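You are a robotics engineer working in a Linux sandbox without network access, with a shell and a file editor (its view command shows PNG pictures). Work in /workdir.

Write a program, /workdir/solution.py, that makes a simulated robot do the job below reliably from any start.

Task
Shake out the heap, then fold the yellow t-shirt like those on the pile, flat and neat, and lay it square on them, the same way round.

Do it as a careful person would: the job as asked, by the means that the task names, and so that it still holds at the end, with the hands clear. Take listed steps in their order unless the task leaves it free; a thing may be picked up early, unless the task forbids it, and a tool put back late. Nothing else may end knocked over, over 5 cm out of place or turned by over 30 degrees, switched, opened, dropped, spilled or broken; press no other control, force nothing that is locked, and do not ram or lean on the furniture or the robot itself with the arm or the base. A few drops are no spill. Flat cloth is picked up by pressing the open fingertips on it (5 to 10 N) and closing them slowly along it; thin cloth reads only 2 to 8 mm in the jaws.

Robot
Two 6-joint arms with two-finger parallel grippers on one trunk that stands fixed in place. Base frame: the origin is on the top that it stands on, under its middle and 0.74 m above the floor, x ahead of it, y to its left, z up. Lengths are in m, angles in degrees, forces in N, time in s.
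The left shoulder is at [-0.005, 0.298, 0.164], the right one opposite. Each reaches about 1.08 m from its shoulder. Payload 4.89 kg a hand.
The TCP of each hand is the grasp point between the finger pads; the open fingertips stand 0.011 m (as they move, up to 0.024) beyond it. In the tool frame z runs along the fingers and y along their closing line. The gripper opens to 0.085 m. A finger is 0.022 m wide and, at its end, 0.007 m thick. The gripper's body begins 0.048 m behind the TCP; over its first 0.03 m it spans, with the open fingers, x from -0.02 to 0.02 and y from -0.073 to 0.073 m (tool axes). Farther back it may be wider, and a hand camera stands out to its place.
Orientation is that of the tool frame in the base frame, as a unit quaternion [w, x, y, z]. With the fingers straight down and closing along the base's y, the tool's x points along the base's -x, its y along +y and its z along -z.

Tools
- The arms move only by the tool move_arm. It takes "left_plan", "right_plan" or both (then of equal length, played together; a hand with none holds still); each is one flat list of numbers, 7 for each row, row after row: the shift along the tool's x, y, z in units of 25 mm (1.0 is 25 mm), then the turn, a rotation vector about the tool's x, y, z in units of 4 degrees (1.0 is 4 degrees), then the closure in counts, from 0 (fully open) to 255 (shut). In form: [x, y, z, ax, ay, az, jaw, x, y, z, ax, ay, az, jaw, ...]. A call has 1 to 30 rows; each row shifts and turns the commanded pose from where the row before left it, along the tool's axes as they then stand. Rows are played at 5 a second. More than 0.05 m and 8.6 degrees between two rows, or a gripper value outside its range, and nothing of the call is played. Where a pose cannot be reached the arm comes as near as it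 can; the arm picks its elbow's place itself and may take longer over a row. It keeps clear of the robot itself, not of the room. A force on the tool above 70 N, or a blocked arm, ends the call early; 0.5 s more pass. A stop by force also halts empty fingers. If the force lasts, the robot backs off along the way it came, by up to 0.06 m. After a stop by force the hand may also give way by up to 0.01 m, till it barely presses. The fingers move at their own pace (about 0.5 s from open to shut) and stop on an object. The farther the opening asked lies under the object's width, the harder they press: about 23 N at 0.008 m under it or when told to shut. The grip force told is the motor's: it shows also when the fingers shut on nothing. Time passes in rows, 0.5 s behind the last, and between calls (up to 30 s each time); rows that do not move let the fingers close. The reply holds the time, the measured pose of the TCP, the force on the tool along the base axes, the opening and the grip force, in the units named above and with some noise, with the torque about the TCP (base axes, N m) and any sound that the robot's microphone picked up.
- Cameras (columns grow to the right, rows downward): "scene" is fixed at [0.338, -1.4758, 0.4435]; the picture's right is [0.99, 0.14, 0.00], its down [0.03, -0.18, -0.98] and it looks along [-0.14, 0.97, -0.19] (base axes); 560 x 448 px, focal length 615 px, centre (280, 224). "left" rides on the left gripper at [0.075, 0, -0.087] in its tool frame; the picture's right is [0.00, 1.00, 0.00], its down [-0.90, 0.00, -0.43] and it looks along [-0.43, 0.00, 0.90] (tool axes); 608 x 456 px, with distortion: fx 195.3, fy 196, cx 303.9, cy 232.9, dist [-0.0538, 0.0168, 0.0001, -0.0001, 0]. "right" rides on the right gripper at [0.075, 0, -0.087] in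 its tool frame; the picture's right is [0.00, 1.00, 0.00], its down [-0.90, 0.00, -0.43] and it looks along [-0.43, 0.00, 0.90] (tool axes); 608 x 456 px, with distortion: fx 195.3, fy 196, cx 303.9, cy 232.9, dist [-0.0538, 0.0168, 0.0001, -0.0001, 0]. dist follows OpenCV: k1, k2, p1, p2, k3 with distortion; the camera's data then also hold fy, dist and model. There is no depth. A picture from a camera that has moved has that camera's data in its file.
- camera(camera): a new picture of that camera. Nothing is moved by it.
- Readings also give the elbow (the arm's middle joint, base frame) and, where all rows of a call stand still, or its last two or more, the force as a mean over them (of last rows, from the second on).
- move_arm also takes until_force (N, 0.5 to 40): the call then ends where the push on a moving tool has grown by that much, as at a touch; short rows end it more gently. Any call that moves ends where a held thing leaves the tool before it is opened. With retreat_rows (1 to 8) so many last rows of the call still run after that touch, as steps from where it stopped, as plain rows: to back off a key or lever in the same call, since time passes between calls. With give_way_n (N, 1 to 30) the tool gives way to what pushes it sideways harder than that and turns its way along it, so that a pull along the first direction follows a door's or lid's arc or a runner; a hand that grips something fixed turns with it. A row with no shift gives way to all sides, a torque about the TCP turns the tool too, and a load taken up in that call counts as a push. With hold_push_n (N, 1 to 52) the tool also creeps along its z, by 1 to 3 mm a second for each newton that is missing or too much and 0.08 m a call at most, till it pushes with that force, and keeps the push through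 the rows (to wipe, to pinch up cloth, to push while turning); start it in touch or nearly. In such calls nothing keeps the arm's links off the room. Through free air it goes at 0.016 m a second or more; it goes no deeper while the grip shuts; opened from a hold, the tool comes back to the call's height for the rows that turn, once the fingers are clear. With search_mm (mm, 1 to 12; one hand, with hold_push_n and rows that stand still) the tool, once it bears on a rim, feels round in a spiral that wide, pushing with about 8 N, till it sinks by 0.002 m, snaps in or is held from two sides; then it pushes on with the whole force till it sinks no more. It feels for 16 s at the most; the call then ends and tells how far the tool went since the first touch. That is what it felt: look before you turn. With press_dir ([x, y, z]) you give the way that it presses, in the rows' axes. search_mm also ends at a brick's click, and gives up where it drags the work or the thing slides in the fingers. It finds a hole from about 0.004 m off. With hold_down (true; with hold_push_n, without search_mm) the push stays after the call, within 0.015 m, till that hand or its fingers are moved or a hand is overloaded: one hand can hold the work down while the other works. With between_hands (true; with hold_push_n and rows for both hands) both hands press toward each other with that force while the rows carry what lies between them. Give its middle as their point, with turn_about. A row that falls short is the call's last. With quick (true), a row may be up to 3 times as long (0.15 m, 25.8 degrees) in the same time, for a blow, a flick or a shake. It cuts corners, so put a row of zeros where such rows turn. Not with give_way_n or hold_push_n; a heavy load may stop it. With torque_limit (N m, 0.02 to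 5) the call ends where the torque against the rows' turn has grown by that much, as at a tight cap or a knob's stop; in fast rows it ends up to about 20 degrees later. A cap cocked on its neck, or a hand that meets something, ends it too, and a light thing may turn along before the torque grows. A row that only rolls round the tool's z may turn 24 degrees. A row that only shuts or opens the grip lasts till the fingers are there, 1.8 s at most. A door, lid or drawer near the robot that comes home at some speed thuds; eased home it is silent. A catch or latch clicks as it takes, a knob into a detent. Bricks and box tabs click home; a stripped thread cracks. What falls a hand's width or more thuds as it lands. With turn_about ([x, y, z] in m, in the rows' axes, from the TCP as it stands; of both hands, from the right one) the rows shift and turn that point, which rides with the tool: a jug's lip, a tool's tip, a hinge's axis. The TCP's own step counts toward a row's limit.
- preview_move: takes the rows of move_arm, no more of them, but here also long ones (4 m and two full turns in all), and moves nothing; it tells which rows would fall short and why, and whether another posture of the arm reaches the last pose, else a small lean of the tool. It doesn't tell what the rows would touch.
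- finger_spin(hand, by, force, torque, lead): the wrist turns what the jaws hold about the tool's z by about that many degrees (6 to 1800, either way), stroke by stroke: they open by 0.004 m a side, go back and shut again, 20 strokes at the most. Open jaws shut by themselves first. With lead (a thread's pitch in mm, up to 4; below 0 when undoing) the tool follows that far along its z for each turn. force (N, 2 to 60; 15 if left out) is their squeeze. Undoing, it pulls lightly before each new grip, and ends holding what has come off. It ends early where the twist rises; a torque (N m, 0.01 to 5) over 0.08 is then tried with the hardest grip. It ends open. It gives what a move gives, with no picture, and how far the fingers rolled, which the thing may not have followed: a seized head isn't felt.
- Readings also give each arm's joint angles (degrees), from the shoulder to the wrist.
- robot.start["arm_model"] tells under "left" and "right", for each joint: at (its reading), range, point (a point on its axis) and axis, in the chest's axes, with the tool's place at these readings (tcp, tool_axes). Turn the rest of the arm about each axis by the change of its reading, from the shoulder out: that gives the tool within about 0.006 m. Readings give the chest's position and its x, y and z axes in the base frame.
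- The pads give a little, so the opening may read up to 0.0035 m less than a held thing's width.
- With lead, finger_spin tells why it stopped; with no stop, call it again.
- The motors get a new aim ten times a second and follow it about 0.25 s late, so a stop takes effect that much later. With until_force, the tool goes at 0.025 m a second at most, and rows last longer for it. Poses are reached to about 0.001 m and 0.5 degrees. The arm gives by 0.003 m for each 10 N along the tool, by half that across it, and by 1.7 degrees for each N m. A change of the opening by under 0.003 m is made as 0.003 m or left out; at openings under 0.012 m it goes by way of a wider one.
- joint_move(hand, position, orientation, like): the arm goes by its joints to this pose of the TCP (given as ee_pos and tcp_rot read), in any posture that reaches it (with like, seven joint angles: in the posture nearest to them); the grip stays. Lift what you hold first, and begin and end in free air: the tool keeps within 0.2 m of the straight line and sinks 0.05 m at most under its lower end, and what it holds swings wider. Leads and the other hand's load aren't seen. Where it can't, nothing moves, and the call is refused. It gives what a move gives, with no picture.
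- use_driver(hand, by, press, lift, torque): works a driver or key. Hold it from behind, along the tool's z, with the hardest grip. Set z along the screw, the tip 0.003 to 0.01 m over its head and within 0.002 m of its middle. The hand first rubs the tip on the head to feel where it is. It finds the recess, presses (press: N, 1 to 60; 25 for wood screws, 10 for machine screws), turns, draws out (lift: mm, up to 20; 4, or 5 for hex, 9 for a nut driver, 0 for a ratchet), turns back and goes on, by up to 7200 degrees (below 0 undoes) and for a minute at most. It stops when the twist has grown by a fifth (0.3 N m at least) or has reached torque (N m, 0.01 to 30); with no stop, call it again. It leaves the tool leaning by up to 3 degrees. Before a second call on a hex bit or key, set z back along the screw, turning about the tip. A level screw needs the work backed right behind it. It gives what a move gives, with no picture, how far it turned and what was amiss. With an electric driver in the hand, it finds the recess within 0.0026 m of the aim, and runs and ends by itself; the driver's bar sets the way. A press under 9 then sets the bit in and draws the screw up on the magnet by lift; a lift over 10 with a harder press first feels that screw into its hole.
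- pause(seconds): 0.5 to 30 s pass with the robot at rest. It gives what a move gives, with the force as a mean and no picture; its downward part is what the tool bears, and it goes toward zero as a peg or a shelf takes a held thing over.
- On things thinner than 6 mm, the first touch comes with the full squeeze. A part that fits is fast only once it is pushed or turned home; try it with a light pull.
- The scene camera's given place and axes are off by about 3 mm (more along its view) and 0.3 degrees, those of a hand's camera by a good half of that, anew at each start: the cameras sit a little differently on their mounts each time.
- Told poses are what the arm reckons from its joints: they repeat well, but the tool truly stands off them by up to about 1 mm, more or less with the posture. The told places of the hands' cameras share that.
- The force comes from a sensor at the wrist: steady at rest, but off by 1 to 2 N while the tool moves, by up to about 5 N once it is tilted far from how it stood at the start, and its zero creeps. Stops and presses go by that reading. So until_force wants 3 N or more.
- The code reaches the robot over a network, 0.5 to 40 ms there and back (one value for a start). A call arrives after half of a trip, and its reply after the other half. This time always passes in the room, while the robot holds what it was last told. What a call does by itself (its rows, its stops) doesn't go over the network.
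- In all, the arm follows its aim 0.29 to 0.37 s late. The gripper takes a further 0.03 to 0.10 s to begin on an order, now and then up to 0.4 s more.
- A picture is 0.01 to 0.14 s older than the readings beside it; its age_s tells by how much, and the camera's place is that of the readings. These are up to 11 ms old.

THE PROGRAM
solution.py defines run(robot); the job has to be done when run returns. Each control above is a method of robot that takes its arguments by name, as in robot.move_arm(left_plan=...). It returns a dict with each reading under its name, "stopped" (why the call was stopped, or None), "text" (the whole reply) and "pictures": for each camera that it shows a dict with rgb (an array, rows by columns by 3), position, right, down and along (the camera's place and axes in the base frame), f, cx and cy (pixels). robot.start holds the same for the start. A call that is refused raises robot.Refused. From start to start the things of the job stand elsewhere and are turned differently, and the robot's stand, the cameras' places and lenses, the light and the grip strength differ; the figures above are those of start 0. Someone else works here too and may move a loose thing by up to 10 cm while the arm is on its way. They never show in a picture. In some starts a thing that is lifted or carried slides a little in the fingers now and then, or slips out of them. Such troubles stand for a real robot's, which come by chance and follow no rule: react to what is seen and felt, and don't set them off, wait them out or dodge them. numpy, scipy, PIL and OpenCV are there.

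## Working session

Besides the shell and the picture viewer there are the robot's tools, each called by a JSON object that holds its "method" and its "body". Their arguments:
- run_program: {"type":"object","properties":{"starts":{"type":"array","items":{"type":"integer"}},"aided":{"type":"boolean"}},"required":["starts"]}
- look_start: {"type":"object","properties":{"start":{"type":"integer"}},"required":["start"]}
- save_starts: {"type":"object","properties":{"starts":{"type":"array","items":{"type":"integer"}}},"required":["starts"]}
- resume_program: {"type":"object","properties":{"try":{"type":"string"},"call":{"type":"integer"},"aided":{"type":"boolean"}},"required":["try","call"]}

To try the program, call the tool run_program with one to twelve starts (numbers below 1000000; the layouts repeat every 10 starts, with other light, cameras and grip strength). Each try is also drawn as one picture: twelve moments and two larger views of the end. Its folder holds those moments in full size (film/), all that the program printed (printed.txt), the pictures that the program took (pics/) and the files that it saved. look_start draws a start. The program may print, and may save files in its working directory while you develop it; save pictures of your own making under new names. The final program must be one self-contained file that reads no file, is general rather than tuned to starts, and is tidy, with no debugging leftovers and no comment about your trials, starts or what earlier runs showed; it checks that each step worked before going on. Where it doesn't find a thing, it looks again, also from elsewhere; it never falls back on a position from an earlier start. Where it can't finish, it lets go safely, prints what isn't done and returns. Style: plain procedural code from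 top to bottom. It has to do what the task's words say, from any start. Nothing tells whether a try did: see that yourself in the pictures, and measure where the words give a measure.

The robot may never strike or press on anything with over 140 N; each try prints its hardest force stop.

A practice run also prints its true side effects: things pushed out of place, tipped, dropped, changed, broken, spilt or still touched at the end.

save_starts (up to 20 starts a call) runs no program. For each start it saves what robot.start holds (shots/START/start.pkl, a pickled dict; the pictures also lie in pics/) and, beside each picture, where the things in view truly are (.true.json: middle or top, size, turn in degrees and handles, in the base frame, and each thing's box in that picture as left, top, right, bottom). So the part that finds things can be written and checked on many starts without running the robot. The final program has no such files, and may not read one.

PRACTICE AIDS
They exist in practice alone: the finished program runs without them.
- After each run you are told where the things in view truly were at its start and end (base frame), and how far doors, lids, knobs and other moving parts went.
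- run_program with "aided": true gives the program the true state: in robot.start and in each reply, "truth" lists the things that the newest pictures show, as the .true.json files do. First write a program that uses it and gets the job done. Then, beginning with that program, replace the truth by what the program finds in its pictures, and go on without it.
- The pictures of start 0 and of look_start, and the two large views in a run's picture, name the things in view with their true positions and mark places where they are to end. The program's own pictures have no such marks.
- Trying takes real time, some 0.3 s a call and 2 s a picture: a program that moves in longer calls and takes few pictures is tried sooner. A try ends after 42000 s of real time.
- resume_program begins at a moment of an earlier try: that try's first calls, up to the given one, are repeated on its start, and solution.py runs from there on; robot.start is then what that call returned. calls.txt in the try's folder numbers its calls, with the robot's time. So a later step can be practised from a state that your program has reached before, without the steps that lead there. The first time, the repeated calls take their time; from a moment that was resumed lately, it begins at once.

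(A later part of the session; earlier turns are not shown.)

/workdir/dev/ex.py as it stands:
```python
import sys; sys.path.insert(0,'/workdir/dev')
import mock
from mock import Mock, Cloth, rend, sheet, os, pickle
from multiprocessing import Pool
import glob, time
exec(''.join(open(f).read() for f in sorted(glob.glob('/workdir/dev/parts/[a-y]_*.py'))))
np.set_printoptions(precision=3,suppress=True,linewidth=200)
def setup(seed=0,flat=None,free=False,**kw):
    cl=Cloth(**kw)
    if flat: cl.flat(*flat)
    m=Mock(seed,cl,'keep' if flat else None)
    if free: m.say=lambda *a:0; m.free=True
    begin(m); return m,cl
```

```bash
cd /workdir/dev; for f in mock.py t23.py t22.py t21.py t20.py v5.py v4.py; do echo "#### $f"; cat $f; done; ls /workdir/runs | tail -30
```

```text
#### mock.py
"""Mock robot on the offline cloth."""
import os; os.environ['OPENBLAS_NUM_THREADS']='1'; os.environ['OMP_NUM_THREADS']='1'
import sys, pickle, time, numpy as np, cv2
cv2.setNumThreads(1)
from scipy.spatial.transform import Rotation as Rot
from cloth import Cloth
import rend, vis
ST=pickle.load(open('/workdir/shots/0/start.pkl','rb')); AM=ST['arm_model']; IDX=[0,1,3,4,5,6]; HANDS=('left','right')
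def rotm(v):
    a=np.sqrt(v@v)
    if a<1e-9: return np.eye(3)
    x,y,z=v/a; K=np.array([[0,-z,y],[z,0,-x],[-y,x,0]]); return np.eye(3)+np.sin(a)*K+(1-np.cos(a))*K@K
def rotv(R):
    v=np.array([R[2,1]-R[1,2],R[0,2]-R[2,0],R[1,0]-R[0,1]])/2; s=np.sqrt(v@v); return v*(np.arctan2(s,(np.trace(R)-1)/2)/s if s>1e-9 else 1)
MD={h:(np.array(AM[h]['point'])[IDX]+[0,0,0.164],np.array(AM[h]['axis'])[IDX],np.array(AM[h]['at'])[IDX],np.array(AM[h]['tcp'])+[0,0,0.164],Rot.from_matrix(np.array(AM[h]['tool_axes']).T).as_matrix(),np.array(AM[h]['range'])[IDX]) for h in HANDS}
def fk(h,q):
    Pn,Ax,at,tcp,T,_=MD[h]; R=np.eye(3); t=np.zeros(3); pts=[]; axs=[]
    for p,a,d in zip(Pn,Ax,np.radians(q-at)):
        pts.append(R@p+t); axs.append(R@a); r=rotm(a/np.sqrt(a@a)*d); t=R@(p-r@p)+t; R=R@r
    return R@tcp+t,R@T,np.array(pts),np.array(axs)
def ik(h,p,R,q):
    q=q.copy(); rg=MD[h][5]
    for _ in range(15):
        P,RR,pts,axs=fk(h,q); e=np.r_[p-P,0.3*rotv(R@RR.T)]
        if e@e<4e-8: break
        J=np.r_[np.cross(axs,P-pts).T,0.3*axs.T]; dq=np.degrees(J.T@np.linalg.solve(J@J.T+1e-4*np.eye(6),e)); q=np.clip(q+dq*min(1,15/np.abs(dq).max()),rg[:,0],rg[:,1])
    return q,np.sqrt(e@e)
def tip(g): return np.sqrt(0.0568**2-(g/2-0.0054)**2)-0.0325
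def body(h,q,gap):
    p,R,J,A=fk(h,q); n=(J[1]-J[0])/np.linalg.norm(J[1]-J[0]); x,y,z=R.T; el=J[2]+n*0.131; G=(170,170,172); K=(35,35,37)
    C=[('base',J[0]*[1,1,0],J[0]+[0,0,0.02],0.068,K),('shoulder',J[0],J[1]+n*0.01,0.062,K),('upper',J[1],el,0.055,G),('elbow',el+n*0.01,J[2],0.06,K),('fore',J[2],J[3],0.042,G),('w1',J[3]-n*0.01,J[4],0.043,K),
       ('w2',J[4],J[5],0.043,K),('w3',J[5]-z*0.01,p-z*0.115,0.043,K),('cam',p+x*0.075-z*0.095,p+x*0.05-z*0.12,0.02,K)]
    for sg in(1,-1): C+=[('link',p-z*0.09+y*sg*0.025,p-z*0.045+y*sg*(0.022+gap*0.45),0.018,K),('finger',p-z*0.04+y*sg*(gap/2+0.012),p+z*(tip(gap)-0.008)+y*sg*(gap/2+0.004),0.008,K)]
    return C
MAST=[('mast',np.array([-0.01,-0.02,0.1]),np.array([-0.19,-0.02,0.9]),0.016,(40,50,70)),('foot',np.array([-0.0,0.01,0.0]),np.array([-0.0,0.01,0.03]),0.042,(90,90,90)),('bracket',np.array([-0.07,-0.0,0.115]),np.array([0.015,-0.0,0.115]),0.035,(30,30,40))]
TT=np.linspace(0,1,9)[:,None]
def clear(A,B):
    a=np.array([c[1]+(c[2]-c[1])*TT for c in A]); p=np.array([c[1] for c in B]); d=np.array([c[2] for c in B])-p
    w=a[:,:,None]-p; t=np.clip((w*d).sum(-1)/(d*d).sum(-1),0,1); D=np.linalg.norm(w-t[...,None]*d,axis=-1).min(1)-np.array([c[3] for c in A])[:,None]-np.array([c[3] for c in B]); i,j=np.unravel_index(D.argmin(),D.shape)
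    return D[i,j],A[i][0],B[j][0]
class Hand:
    def __init__(s,h):
        s.h=h; s.q=MD[h][2].copy(); s.p,s.R=fk(h,s.q)[:2]; s.f1=[s.p.copy(),s.R.copy()]; s.f2=[s.p.copy(),s.R.copy()]; s.cmd=[s.p.copy(),s.R.copy()]; s.gap=s.want=0.085; s.drop(); s.F=np.zeros(3)
    def drop(s): s.tri=[]; s.w=[]; s.loc=[]; s.fing=[]; s.goal=[]; s.armed=set(); s.shut=False; s.nl={1:0,-1:0}
    def targets(s):
        if not s.tri: return np.zeros((0,3))
        f=np.array(s.fing)[:,None]; return s.p+(np.array(s.loc)+np.abs(f)*[0,0,tip(s.gap)]+f*[0,s.gap/2,0])@s.R.T
class Refused(Exception): pass
def heap(cl,seed):
    f='/tmp/heap_%d_%d.npy'%(cl.N,seed)
    if not os.path.exists(f):
        rs=np.random.RandomState(seed); cl.flat(0.3,0,0,rs.choice([1,-1]))
        for rep in range(2):
            t=[]
            while not len(t): _,t,w=cl.cast(cl.X[rs.randint(cl.N)]+[0.002,0.001,1],np.array([0,0,-1.]))
            t,w=t[:2],w[:2]; p=(cl.X[cl.F[t]]*w[...,None]).sum(1)
            for d,T in [((0,0,0.42),1.0)]+[((*rs.randn(2)*0.035,-0.085),0.25) for _ in range(4)]:
                for i in range(int(T/0.02)): q=p+np.array(d)*0.02/T; cl.step(0.02,(t,w,p,q)); p=q
            cl.step(0.8)
        np.save(f,cl.X-np.r_[cl.X[:,:2].mean(0),0])
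    return np.load(f)
class Mock:
    Refused=Refused; free=False
    def __init__(s,seed=0,cl=None,state=None,slip=0.0,**kw):
        s.rs=rs=np.random.RandomState(seed); s.cl=cl=cl or Cloth(**kw); s.H={h:Hand(h) for h in HANDS}; s.t=0.; s.awake=0.; s.film=[]; s.filming=0; s.warn={}; s.slip=slip; s.nextfilm=0; s.view=None
        s.pile=(rs.uniform(0.09,0.155),rs.uniform(0.17,0.21),rs.uniform(-21,21))
        if state is None: cl.set(heap(cl,seed)@rotm(np.array([0,0,rs.uniform(0,6.3)])).T+[rs.uniform(0.14,0.19),rs.uniform(-0.21,-0.18),0])
        elif not isinstance(state,str): cl.set(state)
        cl.pile(*s.pile); s.camerr={h:(rs.randn(3)*0.001,rotm(rs.randn(3)*0.002)) for h in HANDS}; s.cast=np.exp(rs.randn(3)*0.05+rs.randn()*0.12)
        s.start=s.reply(); s.start['arm_model']=AM; s.start['pictures']={h:s.picture(h) for h in HANDS}
    def say(s,k,v):
        if k not in s.warn or s.t-s.warn[k]>5: print('      !! t=%.1f'%s.t,k,v)
        s.warn[k]=s.t
    def reply(s,stopped=None):
        r={'stopped':stopped,'text':'clock','clock':round(s.t,1),'pictures':{}}
        for h,H in s.H.items():
            q=Rot.from_matrix(H.R).as_quat(); r[h+'_ee_pos']=np.round(H.p,4).tolist(); r[h+'_tcp_rot']=[q[3],*q[:3]]
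            r[h+'_opening']=round(max(0.002,0.0009*(H.nl[1]+H.nl[-1])) if H.shut and H.tri else H.gap,4); r[h+'_grip_force']=20. if H.want<0.002 else 0.; r[h+'_contact_force']=np.round(H.F,1).tolist()
            r[h+'_joint angles']=np.insert(H.q,2,0).round(1).tolist()
        return r
    def support(s,p):
        x,y,a=s.pile; c,n=np.cos(np.radians(a)),np.sin(np.radians(a)); d=p[:2]-[x,y]
        return 0.042 if abs(d@[c,n])<0.105 and abs(d@[-n,c])<0.086 else 0.0
    def grip(s,H,dt):
        cl=s.cl; x,y,z=H.R.T; cl_up=None
        if H.want>H.gap+0.002 and H.tri:
            H.drop(); cl.still=0; near=np.linalg.norm(cl.X-H.p,axis=1)<0.09; O=[o for o in s.H.values() if o.tri]
            for _ in range(25): cl.V[near]=0; cl.step(cl.dt,(O[0].tri,O[0].w,O[0].targets(),O[0].targets()) if O else None)
            cl.V[near]=0
        if H.want>H.gap: H.gap=min(H.want,H.gap+0.17*dt); H.armed=set(); H.shut=False; return
        if H.shut or H.want>=H.gap: return
        if (H.p+z*tip(H.gap))[2]<cl.X[:,2].max()+0.01 and np.abs(cl.X-H.p).max(1).min()<0.07:
            for sg in(1,-1):
                for ox in(-0.007,0.007):
                    if (sg,ox) in H.armed: continue
                    o=H.p+z*tip(H.gap)+y*sg*H.gap/2+x*ox; t,k,w=cl.cast(o,np.array([0,0,-1.])); m=(t>-0.045)&(t<0.012+0.002*len(t))
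                    if m.any() and t[m].min()<0.002:
                        H.armed.add((sg,ox)); H.nl[sg]=max(H.nl[sg],m.sum())
                        for i,(a,b,c) in enumerate(zip(t[m],k[m],w[m])): H.tri.append(b); H.w.append(c); H.fing.append(sg); H.loc.append(np.array([ox,0,0])+H.R.T@[0,0,-a]); H.goal.append(np.array([ox,0,0])+H.R.T@[0,0,min(-a,-t[m].max()+(m.sum()-1-i)*cl.D*1.1)])
        H.loc=[a+(b-a)*0.25 for a,b in zip(H.loc,H.goal)]
        n=max(H.nl.values()); stop=max(H.want,min(0.03,2*n*cl.D*0.9)); H.gap=max(min(stop,H.gap),H.gap-0.17*dt)
        L=(cl.X-H.p)@H.R; cl.e['ACC'][(np.abs(L[:,0])<0.025)&(np.abs(L[:,1])<H.gap/2+0.002)&(np.abs(L[:,2])<0.04),:3]=z*cl.g*8*bool(H.tri)+[0,0,cl.g]
        if H.gap<=stop+1e-6 and H.want<0.003:
            H.shut=True
            for ox in(-0.007,0.007):
                for dz in(0.006,0.012,0.02):
                    loc=np.array([ox,0,tip(H.gap)-dz]); t,k,w=cl.cast(H.p+H.R@loc,y)
                    for a,b,c in zip(t,k,w):
                        if abs(a)<H.gap/2+0.005: H.tri.append(b); H.w.append(c); H.fing.append(0); H.loc.append(loc+[0,a,0])
    def tick(s,dt=0.02):
        cl=s.cl; old=[]; moving=False; cl.e['ACC'][:,:3]=[0,0,cl.g]
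        for H in s.H.values():
            a=H.targets(); k=1-np.exp(-dt/0.1); p0=H.p.copy(); g0=H.gap
            for f,g in((H.f1,H.cmd),(H.f2,H.f1)): f[0]=f[0]+(g[0]-f[0])*k; f[1]=f[1]@rotm(rotv(f[1].T@g[1])*k)
            H.p,H.R=H.f2[0].copy(),H.f2[1]; H.F=np.zeros(3); z=H.R[:,2]; pen=0
            for sg in(1,-1):
                o=H.p+z*tip(H.gap)+H.R[:,1]*sg*(H.gap/2+0.003); o[2]-=abs(H.R[2,0])*0.011; fl=s.support(o)
                if o[2]<fl+0.03 and not H.tri: fl+=0.0009*len(cl.cast(o,np.array([0,0,-1.]))[0])
                pen=max(pen,fl-o[2])
            if pen>0: H.p[2]+=pen; H.F[2]=pen*3300
            if H.F[2]>45: s.say('press '+H.h,H.F[2].round())
            s.grip(H,dt); b=H.targets()
            if len(a)!=len(b): a=np.r_[a[:len(b)],b[len(a):]]
            old.append((a,b)); moving|=bool(H.tri) and (np.abs(a-b).max()>2e-5 or g0!=H.gap)
            if H.shut and H.tri and s.slip and H.p[2]>0.08 and s.rs.rand()<s.slip*dt: print('      (slip %s t=%.1f)'%(H.h,s.t)); H.drop(); H.shut=True; H.gap=0; old[-1]=(a[:0],b[:0]); s.lost=True; moving=True
        if moving: cl.still=0
        Hs=list(s.H.values())
        if cl.still<10:
            X0=cl.X.copy(); tri=Hs[0].tri+Hs[1].tri; s.awake+=dt
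            F=cl.step(dt,(tri,Hs[0].w+Hs[1].w,np.r_[old[0][0],old[1][0]],np.r_[old[0][1],old[1][1]]) if tri else None)
            n=len(Hs[0].tri); Hs[0].Fc=F[:n].sum(0); Hs[1].Fc=F[n:].sum(0)
            cl.still=cl.still+1 if np.percentile(np.abs(cl.X-X0),99.5)<0.006*dt else 0
        for H in Hs:
            if H.tri: H.F=H.F+H.Fc
        s.t+=dt
        if os.environ.get('XC') and cl.still<10:
            c=cl.crossings()
            if (c>0)!=(getattr(s,'xc',0)>0): print('   XC',c,round(s.t,2),[(H.shut,len(H.tri),round(H.gap,3),H.F.round(1).tolist()) for H in Hs],cl.uv[cl.F[cl.e['STAT'][6]]].mean(0).round(3),cl.sd[cl.F[cl.e['STAT'][6]]],cl.uv[cl.E[cl.e['STAT'][7]]].mean(0).round(3),cl.sd[cl.E[cl.e['STAT'][7]]])
            s.xc=c
        if s.filming and s.t>=s.nextfilm and cl.still<10: s.nextfilm=s.t+s.filming; s.film.append((s.t,cl.X.copy(),[(H.q.copy(),H.p.copy(),H.R.copy(),H.gap) for H in Hs]))
    def check(s):
        B={h:body(h,H.q,H.gap) for h,H in s.H.items()}; d=clear(B['left'],B['right'])
        if d[0]<0.005: s.say('arms',d)
        for h,C in B.items():
            d=clear(C[2:],MAST)
            if d[0]<0.005: s.say('mast '+h,d)
            d=clear(C[6:],C[:3])
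            if d[0]<0.005: s.say('self '+h,d)
            for c in C[2:]:
                if max(c[1][0],c[2][0])+c[3]>0.697: s.say('wall '+h,c[0])
                if c[0]!='finger' and min(c[1][2]-s.support(c[1]),c[2][2]-s.support(c[2]))-c[3]<0.002: s.say('table '+h,c[0])
            if abs(s.H[h].q[4])<10: s.say('singular '+h,s.H[h].q.round())
    def wait(s,T):
        for _ in range(int(round(T/0.02))): s.tick()
    def pause(s,seconds): s.wait(seconds); return s.reply()
    def move_arm(s,left_plan=None,right_plan=None,quick=False,until_force=None,**kw):
        plans={h:np.reshape(P,(-1,7)) for h,P in(('left',left_plan),('right',right_plan)) if P is not None}; n=len(next(iter(plans.values()))); assert 0<n<=30; b=3 if quick else 1
        for P in plans.values(): assert len(P)==n and (np.linalg.norm(P[:,:3],axis=1)<=2*b+1e-6).all() and (np.linalg.norm(P[:,3:6],axis=1)*4<=8.6*b+1e-6).all(),P
        F0={h:s.H[h].F.copy() for h in plans}; stopped=None; s.lost=False; s.wait(0.1); aim={h:[s.H[h].p.copy(),s.H[h].R.copy()] for h in plans}
        for i in range(n):
            T=0.2; goal={}
            for h,P in plans.items():
                H=s.H[h]; p,R=aim[h]; aim[h]=[p+R@P[i,:3]*0.025,R@rotm(np.radians(P[i,3:6]*4))]; q,e=(H.q,0) if s.free else ik(h,*aim[h],H.q)
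                if e>0.003: s.say('reach '+h,(round(e,3),q.round(),aim[h][0].round(2)))
                T=max(T,np.abs(q-H.q).max()/(150 if quick else 90)); H.q=q; goal[h]=(H.cmd[0],H.cmd[1],*(fk(h,q)[:2] if e>0.003 else aim[h])); w=0.085*(1-P[i,6]/255)
                if abs(w-H.want)>1e-4 and np.abs(P[i,:6]).max()<0.05: T=max(T,0.9)
                H.want=w
                if until_force: T=max(T,np.linalg.norm(P[i,:3]))
            s.check(); m=int(round(T/0.02))
            for k in range(1,m+1):
                for h,(p,R,p2,R2) in goal.items(): s.H[h].cmd=[p+(p2-p)*k/m,R@rotm(rotv(R.T@R2)*k/m)]
                s.tick()
                if until_force and any(np.linalg.norm(s.H[h].F-F0[h])>until_force for h in plans): stopped='the force on the tool changed by as much as was asked'
                if s.lost: stopped='the held thing left the tool'
                if max(np.linalg.norm(H.F) for H in s.H.values())>70: stopped='force above 70'; s.say('FORCE',0)
                if stopped: break
            if stopped:
                for h in plans: H=s.H[h]; H.cmd=[H.f1[0].copy(),H.f1[1].copy()]; H.q=ik(h,*H.cmd,H.q)[0]
                break
        s.wait(0.7); return s.reply(stopped)
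    def tubes(s,skip=None):
        return [c[1:] for h,H in s.H.items() for c in body(h,H.q,H.gap) if not(h==skip and c[0] in('cam','w3','w2'))]+[c[1:] for c in MAST]
    def picture(s,h):
        H=s.H[h]; ref=ST['pictures']['left']; A=np.array([[0,1,0],[-0.9026,0,-0.4306],[-0.4306,0,0.9026]]); pic={k:ref[k] for k in('f','fy','cx','cy','dist')}
        mk=lambda d,R:dict(pic,position=H.p+H.R@([0.075,0,-0.087]+d),right=H.R@R@A[0],down=H.R@R@A[1],along=H.R@R@A[2])
        rgb=rend.render(mk(*s.camerr[h]),s.cl,s.pile,s.tubes(h),s.rs); return dict(mk(np.zeros(3),np.eye(3)),rgb=np.clip(rgb*s.cast,0,255).astype(np.uint8))
    def camera(s,camera): s.wait(0.04); return {'pictures':{camera:s.picture(camera if camera!='scene' else 'left')},'truth':[s.truth()]}
    def at(s,u,v,sd=1): return s.cl.X[s.cl.near(u,v,sd)].astype(float)
    def truth(s):
        T=s.cl.T; return dict(own_corners=[s.at(sg*T[k][0],T[k][1]).round(3).tolist() for k in('hem','st') for sg in(-1,1)],neck=s.at(0,0.015,-1).round(3).tolist(),lies_open=0,top_z=round(float(s.cl.X[:,2].max()),3))
    def shot(s,view=None,arms=False,X=None): return rend.render(view or rend.top(),s.cl,s.pile,s.tubes() if arms else (),X=X)
    def frames(s,view,items=None):
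        out=[]
        for t,X,hs in (items or s.film):
            tb=[c[1:] for h,(q,p,R,g) in zip(HANDS,hs) for c in body(h,ik(h,p,R,q)[0],g)[7:]]; im=rend.render(view,s.cl,s.pile,tb,X=X); cv2.putText(im,'%.1f'%t,(5,30),0,1,(0,0,0),2); out.append(im)
        return out
def sheet(f,ims,cols,scale=1.0):
    ims=[cv2.resize(i,None,fx=scale,fy=scale,interpolation=cv2.INTER_AREA) for i in ims]; ims+=[ims[0]*0]*(-len(ims)%cols)
    vis.save(f,np.concatenate([np.concatenate(ims[i:i+cols],1) for i in range(0,len(ims),cols)],0))
#### t23.py
from lv import *
from ex import *
draw_pattern()
rim=state['rim']; body=rim[(rim[:,1]>0.21)|(abs(rim[:,0])<0.075)]
for f in pickle.load(open('/tmp/hem_%s.pkl'%sys.argv[1],'rb')):
    d=load(f); state['pile']=d['pile']; sh=shirt_in(d['pic']); p0,e0=recognise(sh,[()])
    p,e=settle(p0,lambda t:sample(sh['distance'],place(t,body)))
    g=lambda pts:1000*sample(sh['distance'],place(p,pts))
    loc=(sh['outline']-p[:2])@np.array([heading(p[2]-90),-heading(p[2])]).T
    pl=(sh['points']-p[:2])@np.array([heading(p[2]-90),-heading(p[2])]).T
    print(f.split('/')[-2][-2:],'#%d'%d['n'],p.round(3),'all %4.1f body %4.1f max %3.0f'%(e0*1000,e*1000,abs(g(body)).max()),'neck',g([(-.09,.017),(-.055,0),(0,.016),(.055,0),(.09,.017)]).round().astype(int),'shoulder',g([(-.125,.033),(-.16,.05),(.125,.033),(.16,.05)]).round().astype(int),'tips %.0f %.0f'%(1000*loc[:,0].min(),1000*loc[:,0].max()),'sleeve area %.0f %.0f'%(1e4*(pl[:,0]<-0.165).sum()*CELL**2,1e4*(pl[:,0]>0.165).sum()*CELL**2),'area %.4f'%sh['area'])
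#### t22.py
from lv import *
from ex import heading,bearing,unit,finger_reach
for s in (45,46,48,50,52,53):
    run='012_start%d'%s; fs=logs(run,'*'); i=[k for k,f in enumerate(fs) if 'draw_onto' in f][0]
    tr={int(m.group(1)):l for l in open('/workdir/runs/%s/trace.txt'%run) for m in [re.search(r'#(\d+) .*F \[',l)] if m}
    seen=set(); print(run)
    for f in fs[i-2:]:
        d=load(f); t=d['shirt']
        if not t or not any(k in f for k in ('x-draw','x-pinch','look')): continue
        n=max([k for k in tr if k<d['n']]); 
        if (n,'look' in f) in seen: continue
        seen.add((n,'look' in f))
        P=np.array([eval(x) for x in re.findall(r'[lr] (\[[^\]]*\])',tr[n])]); m=P.mean(0)-[0,0,0.024]
        H=np.array(t['own_corners'][:2]).mean(0); N=np.array(t['neck'])
        print('  ',f.split('/')[-1][4:-4].ljust(28),len(P),'tips',m.round(3),'hem',(H-m).round(3),'%.3f'%np.linalg.norm((H-m)),'neck',(N-m).round(3),'%.3f'%np.linalg.norm(N-m),'c',(t['centre']-m).round(3))
#### t21.py
from lv import *
import ex
from ex import *
from lv import sheet
draw_pattern(); ims=[]; keep=[]
for run in sorted(glob.glob('/workdir/runs/%s_*'%sys.argv[1])):
    run=run.split('/')[-1]; fs=logs(run,'look_*'); tr=open('/workdir/runs/%s/trace.txt'%run).read().split('\n'); last=None
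    for l in tr:
        m=re.search(r'>> (\w+)',l)
        if m: last=m.group(1)
        m=re.search(r'#(\d+) +fit',l)
        if m and last=='lay_by_hem':
            last=None; f=[f for f in fs if 'log_%03d_'%int(m.group(1)) in f][0]; d=load(f); keep.append(f)
            ims.append(top(d,(0.12,0.68,-0.38,0.18),res=0.00215,label='%s #%d  %.2f top %.3f'%(run[-2:],d['n'],d['shirt']['lies_open'],d['shirt']['top_z']),marks=False))
sheet('/tmp/a.png',ims,6); pickle.dump(keep,open('/tmp/hem_%s.pkl'%sys.argv[1],'wb')); print(len(ims))
#### t20.py
from lv import *
import ex
from ex import heading,bearing
ex.draw_pattern()
ims=[]
for run in sorted(glob.glob('/workdir/runs/%s_*'%sys.argv[1])):
    run=run.split('/')[-1]; fs=logs(run,'look_*'); tr=open('/workdir/runs/%s/trace.txt'%run).read()
    for n in [int(m) for m in re.findall(r'#(\d+) +flat True',tr)]:
        L=[load(f) for f in fs if int(re.search(r'log_(\d+)',f).group(1))>=n][:4]
        t=L[0]['shirt']; H=np.array(t['own_corners'])[:2,:2]; hm=H.mean(0); nk=np.array(t['neck'][:2]); up=ex.unit(nk-hm); right=heading(bearing(up)-90)
        out='%s #%d'%(run[-2:],n)
        for k,d in enumerate(L):
            ex.state['pile']=d['pile']; sh=ex.shirt_in(d['pic'],[0.004,0.006,0.006,0.012][k])
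            if sh is None: continue
            a=(sh['points']-hm)@up; b=(sh['points']-hm)@right; nn=np.array(d['shirt']['neck'][:2])-hm
            st=[(0.02,0.1,0.2),(0.02,0.12,0.24,0.35),(0.02,0.12,0.24,0.35),(0.04,0.1,0.18)][k]
            out+='\n    %d neck %4.0f %4.0f  L'%(k,1000*nn@right,1000*nn@up)+''.join('%5.0f'%(1000*b[abs(a-s)<0.003].min(initial=0)) for s in st)+'  R'+''.join('%5.0f'%(1000*b[abs(a-s)<0.003].max(initial=0)) for s in st)+'  ends %4.0f %4.0f'%(1000*a.min(),1000*a.max())
            if k==3 and len(sh['red']): out+=' print %4.0f'%(1000*(sh['red'].mean(0)-hm)@right)
        print(out)
#### v5.py
from lv import *
def crop(d,r=55,c=None):
    u=vis.project(d['pic'],d['shirt']['centre'] if c is None else c); return cv2.resize(cv2.getRectSubPix(d['pic']['rgb'],(2*r,2*r),tuple(map(float,u))),(260,260),interpolation=cv2.INTER_CUBIC)
ims=[]
for run in sys.argv[1:]:
    fs=logs(run,'*'); i=[k for k,f in enumerate(fs) if 'draw_onto' in f][0]
    L=[load(f) for f in fs[:i] if '_look_' in f]
    pk=[d for d in L if d['pic']['position'][0]>0.3][-1]
    c=pk['shirt']['centre']
    ims.append(top(pk,(c[0]-0.15,c[0]+0.15,c[1]-0.15,c[1]+0.15),0.3/260,0.02,'%s top %.3f'%(run[-2:],pk['shirt']['top_z']),False))
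    j=[k for k,f in enumerate(fs) if k>i and '_look_' in f][0]
    sc=[f for f in fs[i:j] if 'scene' in f]
    for f in [sc[0],sc[-2],sc[-1]]: ims.append(crop(load(f)))
    d=L[-1]; c=d['pile']['centre']; box=(c[0]-0.15,c[0]+0.15,c[1]-0.15,c[1]+0.15)
    ims.append(top(d,box,0.3/260,0.038,'pile',False))
    d=load(fs[j]); ims.append(top(d,box,0.3/260,0.058,'top %.3f'%d['shirt']['top_z'],False))
    print(run, 'pile', {k:np.round(v,3).tolist() for k,v in d['pile'].items() if k!='print'})
    for t in d['truth']: print('   ',{k:v for k,v in t.items() if k not in('corners','box')})
sheet('/tmp/c.png',ims,6)
#### v4.py
from lv import *
import ex
ims=[]; keep=[]
for run in sys.argv[1:]:
    for f in logs(run,'look_*')[2:]:
        d=load(f)
        if d['pic']['position'][0]>0.3 and d['pic']['position'][1]<0.06 and d['pile']:
            ex.state['pile']=d['pile']; sh=ex.shirt_in(d['pic'])
            if sh and sh['area']>0.0 and not any(w.startswith('fold') for w in d['where']):
                ims.append(top(d,(0.08,0.7,-0.42,0.2),res=0.003,label='%s #%d'%(run[-2:],d['n']))); keep.append(f)
sheet('/tmp/a.png',ims,8); pickle.dump(keep,open('/tmp/keep.pkl','wb')); print(len(ims))
009_start37
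009_start38
009_start39
009_start40
009_start41
010_start39
011_start24
011_start25
011_start26
011_start27
011_start28
011_start29
011_start30
011_start31
011_start32
011_start33
011_start38
011_start39
012_start42
012_start43
012_start44
012_start45
012_start46
012_start47
012_start48
012_start49
012_start50
012_start51
012_start52
012_start53
```

```bash
cd /workdir/dev; cat lv.py; python t21.py 012; python t23.py 012; python v5.py 012_start45 012_start46 012_start48 012_start52 012_start53 | cut -c1-420
```

```text
"""viewer of the practice logs"""
import vis,glob,pickle,cv2,numpy as np,sys,re
def load(f):
    d=pickle.load(open(f,'rb')); p=d['pic']; p['rgb']=cv2.imdecode(p['png'],1)[:,:,::-1].copy()
    for k in('position','right','down','along'): p[k]=np.array(p[k])
    d['n']=int(re.search(r'log_(\d+)',f).group(1)); d['f']=f
    d['shirt']=next((t for t in d['truth'] or [] if t['name']=='yellow t-shirt'),None); return d
def logs(run,pat='*'): return sorted(glob.glob('/workdir/runs/%s/log_*_%s.pkl'%(run,pat)))
def top(d,box=(0.08,0.7,-0.42,0.22),res=0.002,z=0.005,label='',marks=True):
    x0,x1,y0,y1=box; im=vis.topview(d['pic'],x0,x1,y0,y1,z=z,res=res,grid=False)[:round((x1-x0)/res),:round((y1-y0)/res)].copy()
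    t=d['shirt']
    if t and marks:
        for p,n in zip(t['own_corners']+[t['neck']],['H0','H1','S0','S1','N']):
            c=(int((p[1]-y0)/res),int((p[0]-x0)/res)); cv2.circle(im,c,2,(255,0,255),-1); cv2.putText(im,n,(c[0]+3,c[1]),0,0.35,(255,0,255))
    cv2.putText(im,label,(3,12),0,0.45,(0,0,255)); return im
def sheet(f,ims,n):
    h=max(i.shape[0] for i in ims); w=max(i.shape[1] for i in ims); ims=[np.pad(i,((0,h-i.shape[0]),(0,w-i.shape[1]),(0,0))) for i in ims]
    ims+=[np.zeros_like(ims[0])]*(-len(ims)%n); vis.save(f,np.concatenate([np.concatenate(ims[i:i+n],1) for i in range(0,len(ims),n)],0))
if __name__=='__main__':
    ims=[]
    for run in sys.argv[1:]:
        for f in logs(run,'look_*')[2:]:
            d=load(f)
            if d['pic']['position'][0]>0.3: ims.append(top(d,(0.08,0.7,-0.42,0.2) if d['pic']['position'][1]<0.08 else (0.08,0.7,-0.14,0.48),label='%s #%d'%(run[-2:],d['n'])))
    sheet('/tmp/a.png',ims,6)
26
42 #126 [  0.362   0.116 102.958] all 10.8 body  4.0 max   8 neck [-3 -5 -7 -1 -1] shoulder [-10 -12  -3  -4] tips -218 206 sleeve area 43 29 area 0.1405
42 #174 [  0.358   0.115 102.657] all 10.8 body  7.6 max  32 neck [-7 -1 11 32 16] shoulder [-10 -11   5  -4] tips -241 203 sleeve area 66 29 area 0.1377
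42 #222 [  0.363   0.113 102.629] all 10.3 body  5.3 max  11 neck [-7 -6 -9 -7 -5] shoulder [-11 -11  -6  -7] tips -212 209 sleeve area 40 36 area 0.1428
43 #332 [  0.359   0.111 102.632] all  8.8 body  5.4 max  14 neck [ -2   0 -13  -6  -3] shoulder [-4 -6  7 20] tips -242 201 sleeve area 67 25 area 0.1405
44 #303 [  0.372   0.123 101.85 ] all  8.7 body  5.4 max  11 neck [-9 -7 -8  0 -2] shoulder [-10 -12  -4  -8] tips -246 192 sleeve area 70 28 area 0.1447
44 #329 [  0.352   0.108 102.819] all  9.4 body  7.1 max  20 neck [ -4  -4 -19  -1  -4] shoulder [-2  0 -3 -2] tips -197 233 sleeve area 23 59 area 0.1405
45 #134 [  0.336   0.11  104.69 ] all 10.6 body  4.3 max  11 neck [-11  -3  -5   9   3] shoulder [-11 -10   1  -1] tips -205 203 sleeve area 31 33 area 0.1394
46 #134 [  0.384   0.13  100.07 ] all 10.8 body  3.9 max  10 neck [ 5  3 -5  1  0] shoulder [ 7  5  1 -1] tips -234 187 sleeve area 54 16 area 0.1359
46 #182 [  0.355   0.122 104.097] all 13.3 body  3.4 max   8 neck [ 6  4 -5  7  1] shoulder [14 22  0  0] tips -191 202 sleeve area 22 24 area 0.1309
47 #104 [  0.365   0.111 101.841] all  8.5 body  5.9 max  18 neck [11 18  6  5 -3] shoulder [ -1 -10  -7  -6] tips -229 219 sleeve area 48 42 area 0.1390
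47 #322 [  0.377   0.115 100.018] all 12.4 body  5.4 max  15 neck [  5   3 -15  10   3] shoulder [10  4  2 -3] tips -191 211 sleeve area 24 32 area 0.1337
48 #213 [ 0.391  0.123 97.49 ] all  5.4 body  3.9 max  10 neck [-2 -6 -8  5  1] shoulder [ -9 -13  -1  -3] tips -250 222 sleeve area 72 47 area 0.1443
49 #82 [  0.37    0.111 101.51 ] all  6.7 body  4.5 max  15 neck [ 4  9 -3  5 -2] shoulder [ -5 -11  -7 -11] tips -236 235 sleeve area 57 55 area 0.1430
49 #130 [  0.362   0.113 102.413] all  6.2 body  6.2 max  15 neck [ -4  -4 -14  -6 -10] shoulder [-11 -13 -11  -7] tips -244 236 sleeve area 68 51 area 0.1474
49 #178 [  0.354   0.114 102.818] all  5.4 body  7.4 max  17 neck [ -4  -7 -16 -10 -10] shoulder [-11 -14  -9  -8] tips -245 246 sleeve area 70 71 area 0.1505
49 #276 [ 0.387  0.115 99.259] all  8.3 body  5.2 max  10 neck [-8 -6 -2  6  2] shoulder [-7 -6  1 -6] tips -200 237 sleeve area 31 63 area 0.1431
49 #302 [  0.366   0.109 101.488] all 10.0 body  7.0 max  19 neck [  1  -1 -18  -5  -5] shoulder [ 2  6 -5 -3] tips -233 200 sleeve area 53 26 area 0.1392
49 #350 [  0.357   0.115 102.286] all 11.0 body  6.4 max  18 neck [ -6  -3 -12  16  12] shoulder [-10 -10   2  -9] tips -247 195 sleeve area 69 22 area 0.1423
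50 #126 [  0.368   0.119 101.719] all  9.1 body  5.8 max  26 neck [-7 -5 -3 26 18] shoulder [-6 -9 14 11] tips -250 194 sleeve area 77 26 area 0.1397
50 #304 [  0.36    0.119 102.424] all 11.2 body  5.4 max  12 neck [ -1  -1 -12  -3  -5] shoulder [ 2  8 -6 -6] tips -233 191 sleeve area 54 18 area 0.1389
50 #352 [  0.37    0.114 101.178] all 19.1 body  6.6 max  16 neck [ -4  -7 -15  -2  -6] shoulder [ 8 31 -7 -9] tips -178 189 sleeve area 4 17 area 0.1320
50 #378 [  0.375   0.115 100.295] all 12.7 body  4.6 max  12 neck [  0  -4 -11   2   0] shoulder [-1  2  0  0] tips -210 195 sleeve area 28 19 area 0.1352
51 #112 [  0.357   0.103 102.782] all  9.2 body  3.0 max   7 neck [ 2 -3 -4  2 -2] shoulder [-3 -5 -4 -5] tips -216 206 sleeve area 41 35 area 0.1395
52 #112 [  0.365   0.119 101.182] all  6.7 body  5.1 max  19 neck [ 1 -3 -8 19 11] shoulder [-3 -5  2 -3] tips -241 213 sleeve area 62 41 area 0.1414
52 #300 [ 0.38   0.12  99.541] all  3.7 body  3.8 max   9 neck [-1 -1 -9 -4 -4] shoulder [-2  2 -6 -6] tips -233 235 sleeve area 54 58 area 0.1427
53 #188 [  0.296  -0.113 114.13 ] all 16.9 body 44.1 max 128 neck [-1 10 -6  9  6] shoulder [-1  1  3  0] tips -218 194 sleeve area 44 23 area 0.1243
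012_start45 pile {'heading': 9.574, 'back': [0.016, 0.158], 'length': 0.215, 'width': 0.179, 'centre': [0.122, 0.175], 'ragged': 0.002, 'fill': 0.945}
    {'name': 'yellow t-shirt', 'centre': [0.1, 0.177, 0.053], 'top_z': 0.077, 'own_corners': [[0.206, 0.241, 0.05], [0.208, 0.145, 0.052], [0.119, 0.208, 0.054], [0.057, 0.176, 0.054]], 'lies_open': 0.28, 'neck': [0.196, 0.201, 0.049]}
    {'name': 'folded yellow t-shirt', 'centre': [0.098, 0.171, 0.031], 'size': [0.189, 0.229, 0.021], 'yaw': -81.0, 'tilt': 0, 'foot_top_z': [0.021, 0.042]}
    {'name': 'folded yellow t-shirt', 'centre': [0.11, 0.183, 0.01], 'size': [0.189, 0.229, 0.021], 'yaw': -84.0, 'tilt': 0, 'foot_top_z': [-0.002, 0.022]}
012_start46 pile {'heading': -2.49, 'back': [0.023, 0.213], 'length': 0.212, 'width': 0.178, 'centre': [0.128, 0.208], 'ragged': 0.002, 'fill': 0.951}
    {'name': 'yellow t-shirt', 'centre': [0.123, 0.202, 0.052], 'top_z': 0.074, 'own_corners': [[0.235, 0.224, 0.034], [0.223, 0.146, 0.049], [0.139, 0.251, 0.055], [0.135, 0.135, 0.053]], 'lies_open': 0.26, 'neck': [0.219, 0.214, 0.05]}
    {'name': 'folded yellow t-shirt', 'centre': [0.103, 0.205, 0.031], 'size': [0.189, 0.229, 0.021], 'yaw': -94.0, 'tilt': 0, 'foot_top_z': [0.021, 0.042]}
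    {'name': 'folded yellow t-shirt', 'centre': [0.101, 0.204, 0.01], 'size': [0.189, 0.229, 0.021], 'yaw': -97.0, 'tilt': 0, 'foot_top_z': [-0.002, 0.022]}
012_start48 pile {'heading': -20.807, 'back': [0.047, 0.23], 'length': 0.215, 'width': 0.181, 'centre': [0.148, 0.192], 'ragged': 0.001, 'fill': 0.948}
    {'name': 'yellow t-shirt', 'centre': [0.131, 0.209, 0.053], 'top_z': 0.074, 'own_corners': [[0.207, 0.234, 0.051], [0.17, 0.121, 0.055], [0.17, 0.177, 0.046], [0.185, 0.242, 0.052]], 'lies_open': 0.3, 'neck': [0.233, 0.171, 0.023]}
    {'name': 'folded yellow t-shirt', 'centre': [0.114, 0.206, 0.031], 'size': [0.189, 0.229, 0.021], 'yaw': -113.0, 'tilt': 0, 'foot_top_z': [0.021, 0.042]}
    {'name': 'folded yellow t-shirt', 'centre': [0.13, 0.206, 0.01], 'size': [0.189, 0.229, 0.021], 'yaw': -116.0, 'tilt': 0, 'foot_top_z': [-0.002, 0.022]}
012_start52 pile {'heading': -4.636, 'back': [-0.014, 0.192], 'length': 0.215, 'width': 0.177, 'centre': [0.093, 0.183], 'ragged': 0.002, 'fill': 0.951}
    {'name': 'yellow t-shirt', 'centre': [0.072, 0.18, 0.052], 'top_z': 0.076, 'own_corners': [[0.177, 0.209, 0.034], [0.161, 0.129, 0.038], [0.083, 0.195, 0.046], [0.06, 0.228, 0.05]], 'lies_open': 0.28, 'neck': [0.176, 0.171, 0.034]}
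    {'name': 'folded yellow t-shirt', 'centre': [0.044, 0.186, 0.031], 'size': [0.189, 0.229, 0.021], 'yaw': -99.0, 'tilt': 0, 'foot_top_z': [0.021, 0.042]}
    {'name': 'folded yellow t-shirt', 'centre': [0.057, 0.181, 0.01], 'size': [0.189, 0.229, 0.021], 'yaw': -101.0, 'tilt': 0, 'foot_top_z': [-0.002, 0.022]}
012_start53 pile {'heading': -16.232, 'back': [0.027, 0.234], 'length': 0.215, 'width': 0.179, 'centre': [0.13, 0.204], 'ragged': 0.002, 'fill': 0.951}
    {'name': 'yellow t-shirt', 'centre': [0.101, 0.21, 0.053], 'top_z': 0.087, 'own_corners': [[0.232, 0.233, 0.05], [0.177, 0.113, 0.052], [0.119, 0.217, 0.049], [0.089, 0.241, 0.055]], 'lies_open': 0.3, 'neck': [0.199, 0.184, 0.048]}
    {'name': 'folded yellow t-shirt', 'centre': [0.1, 0.203, 0.031], 'size': [0.189, 0.229, 0.021], 'yaw': -114.0, 'tilt': 0, 'foot_top_z': [0.021, 0.042]}
    {'name': 'folded yellow t-shirt', 'centre': [0.109, 0.208, 0.01], 'size': [0.189, 0.229, 0.021], 'yaw': -116.0, 'tilt': 0, 'foot_top_z': [-0.002, 0.022]}
```

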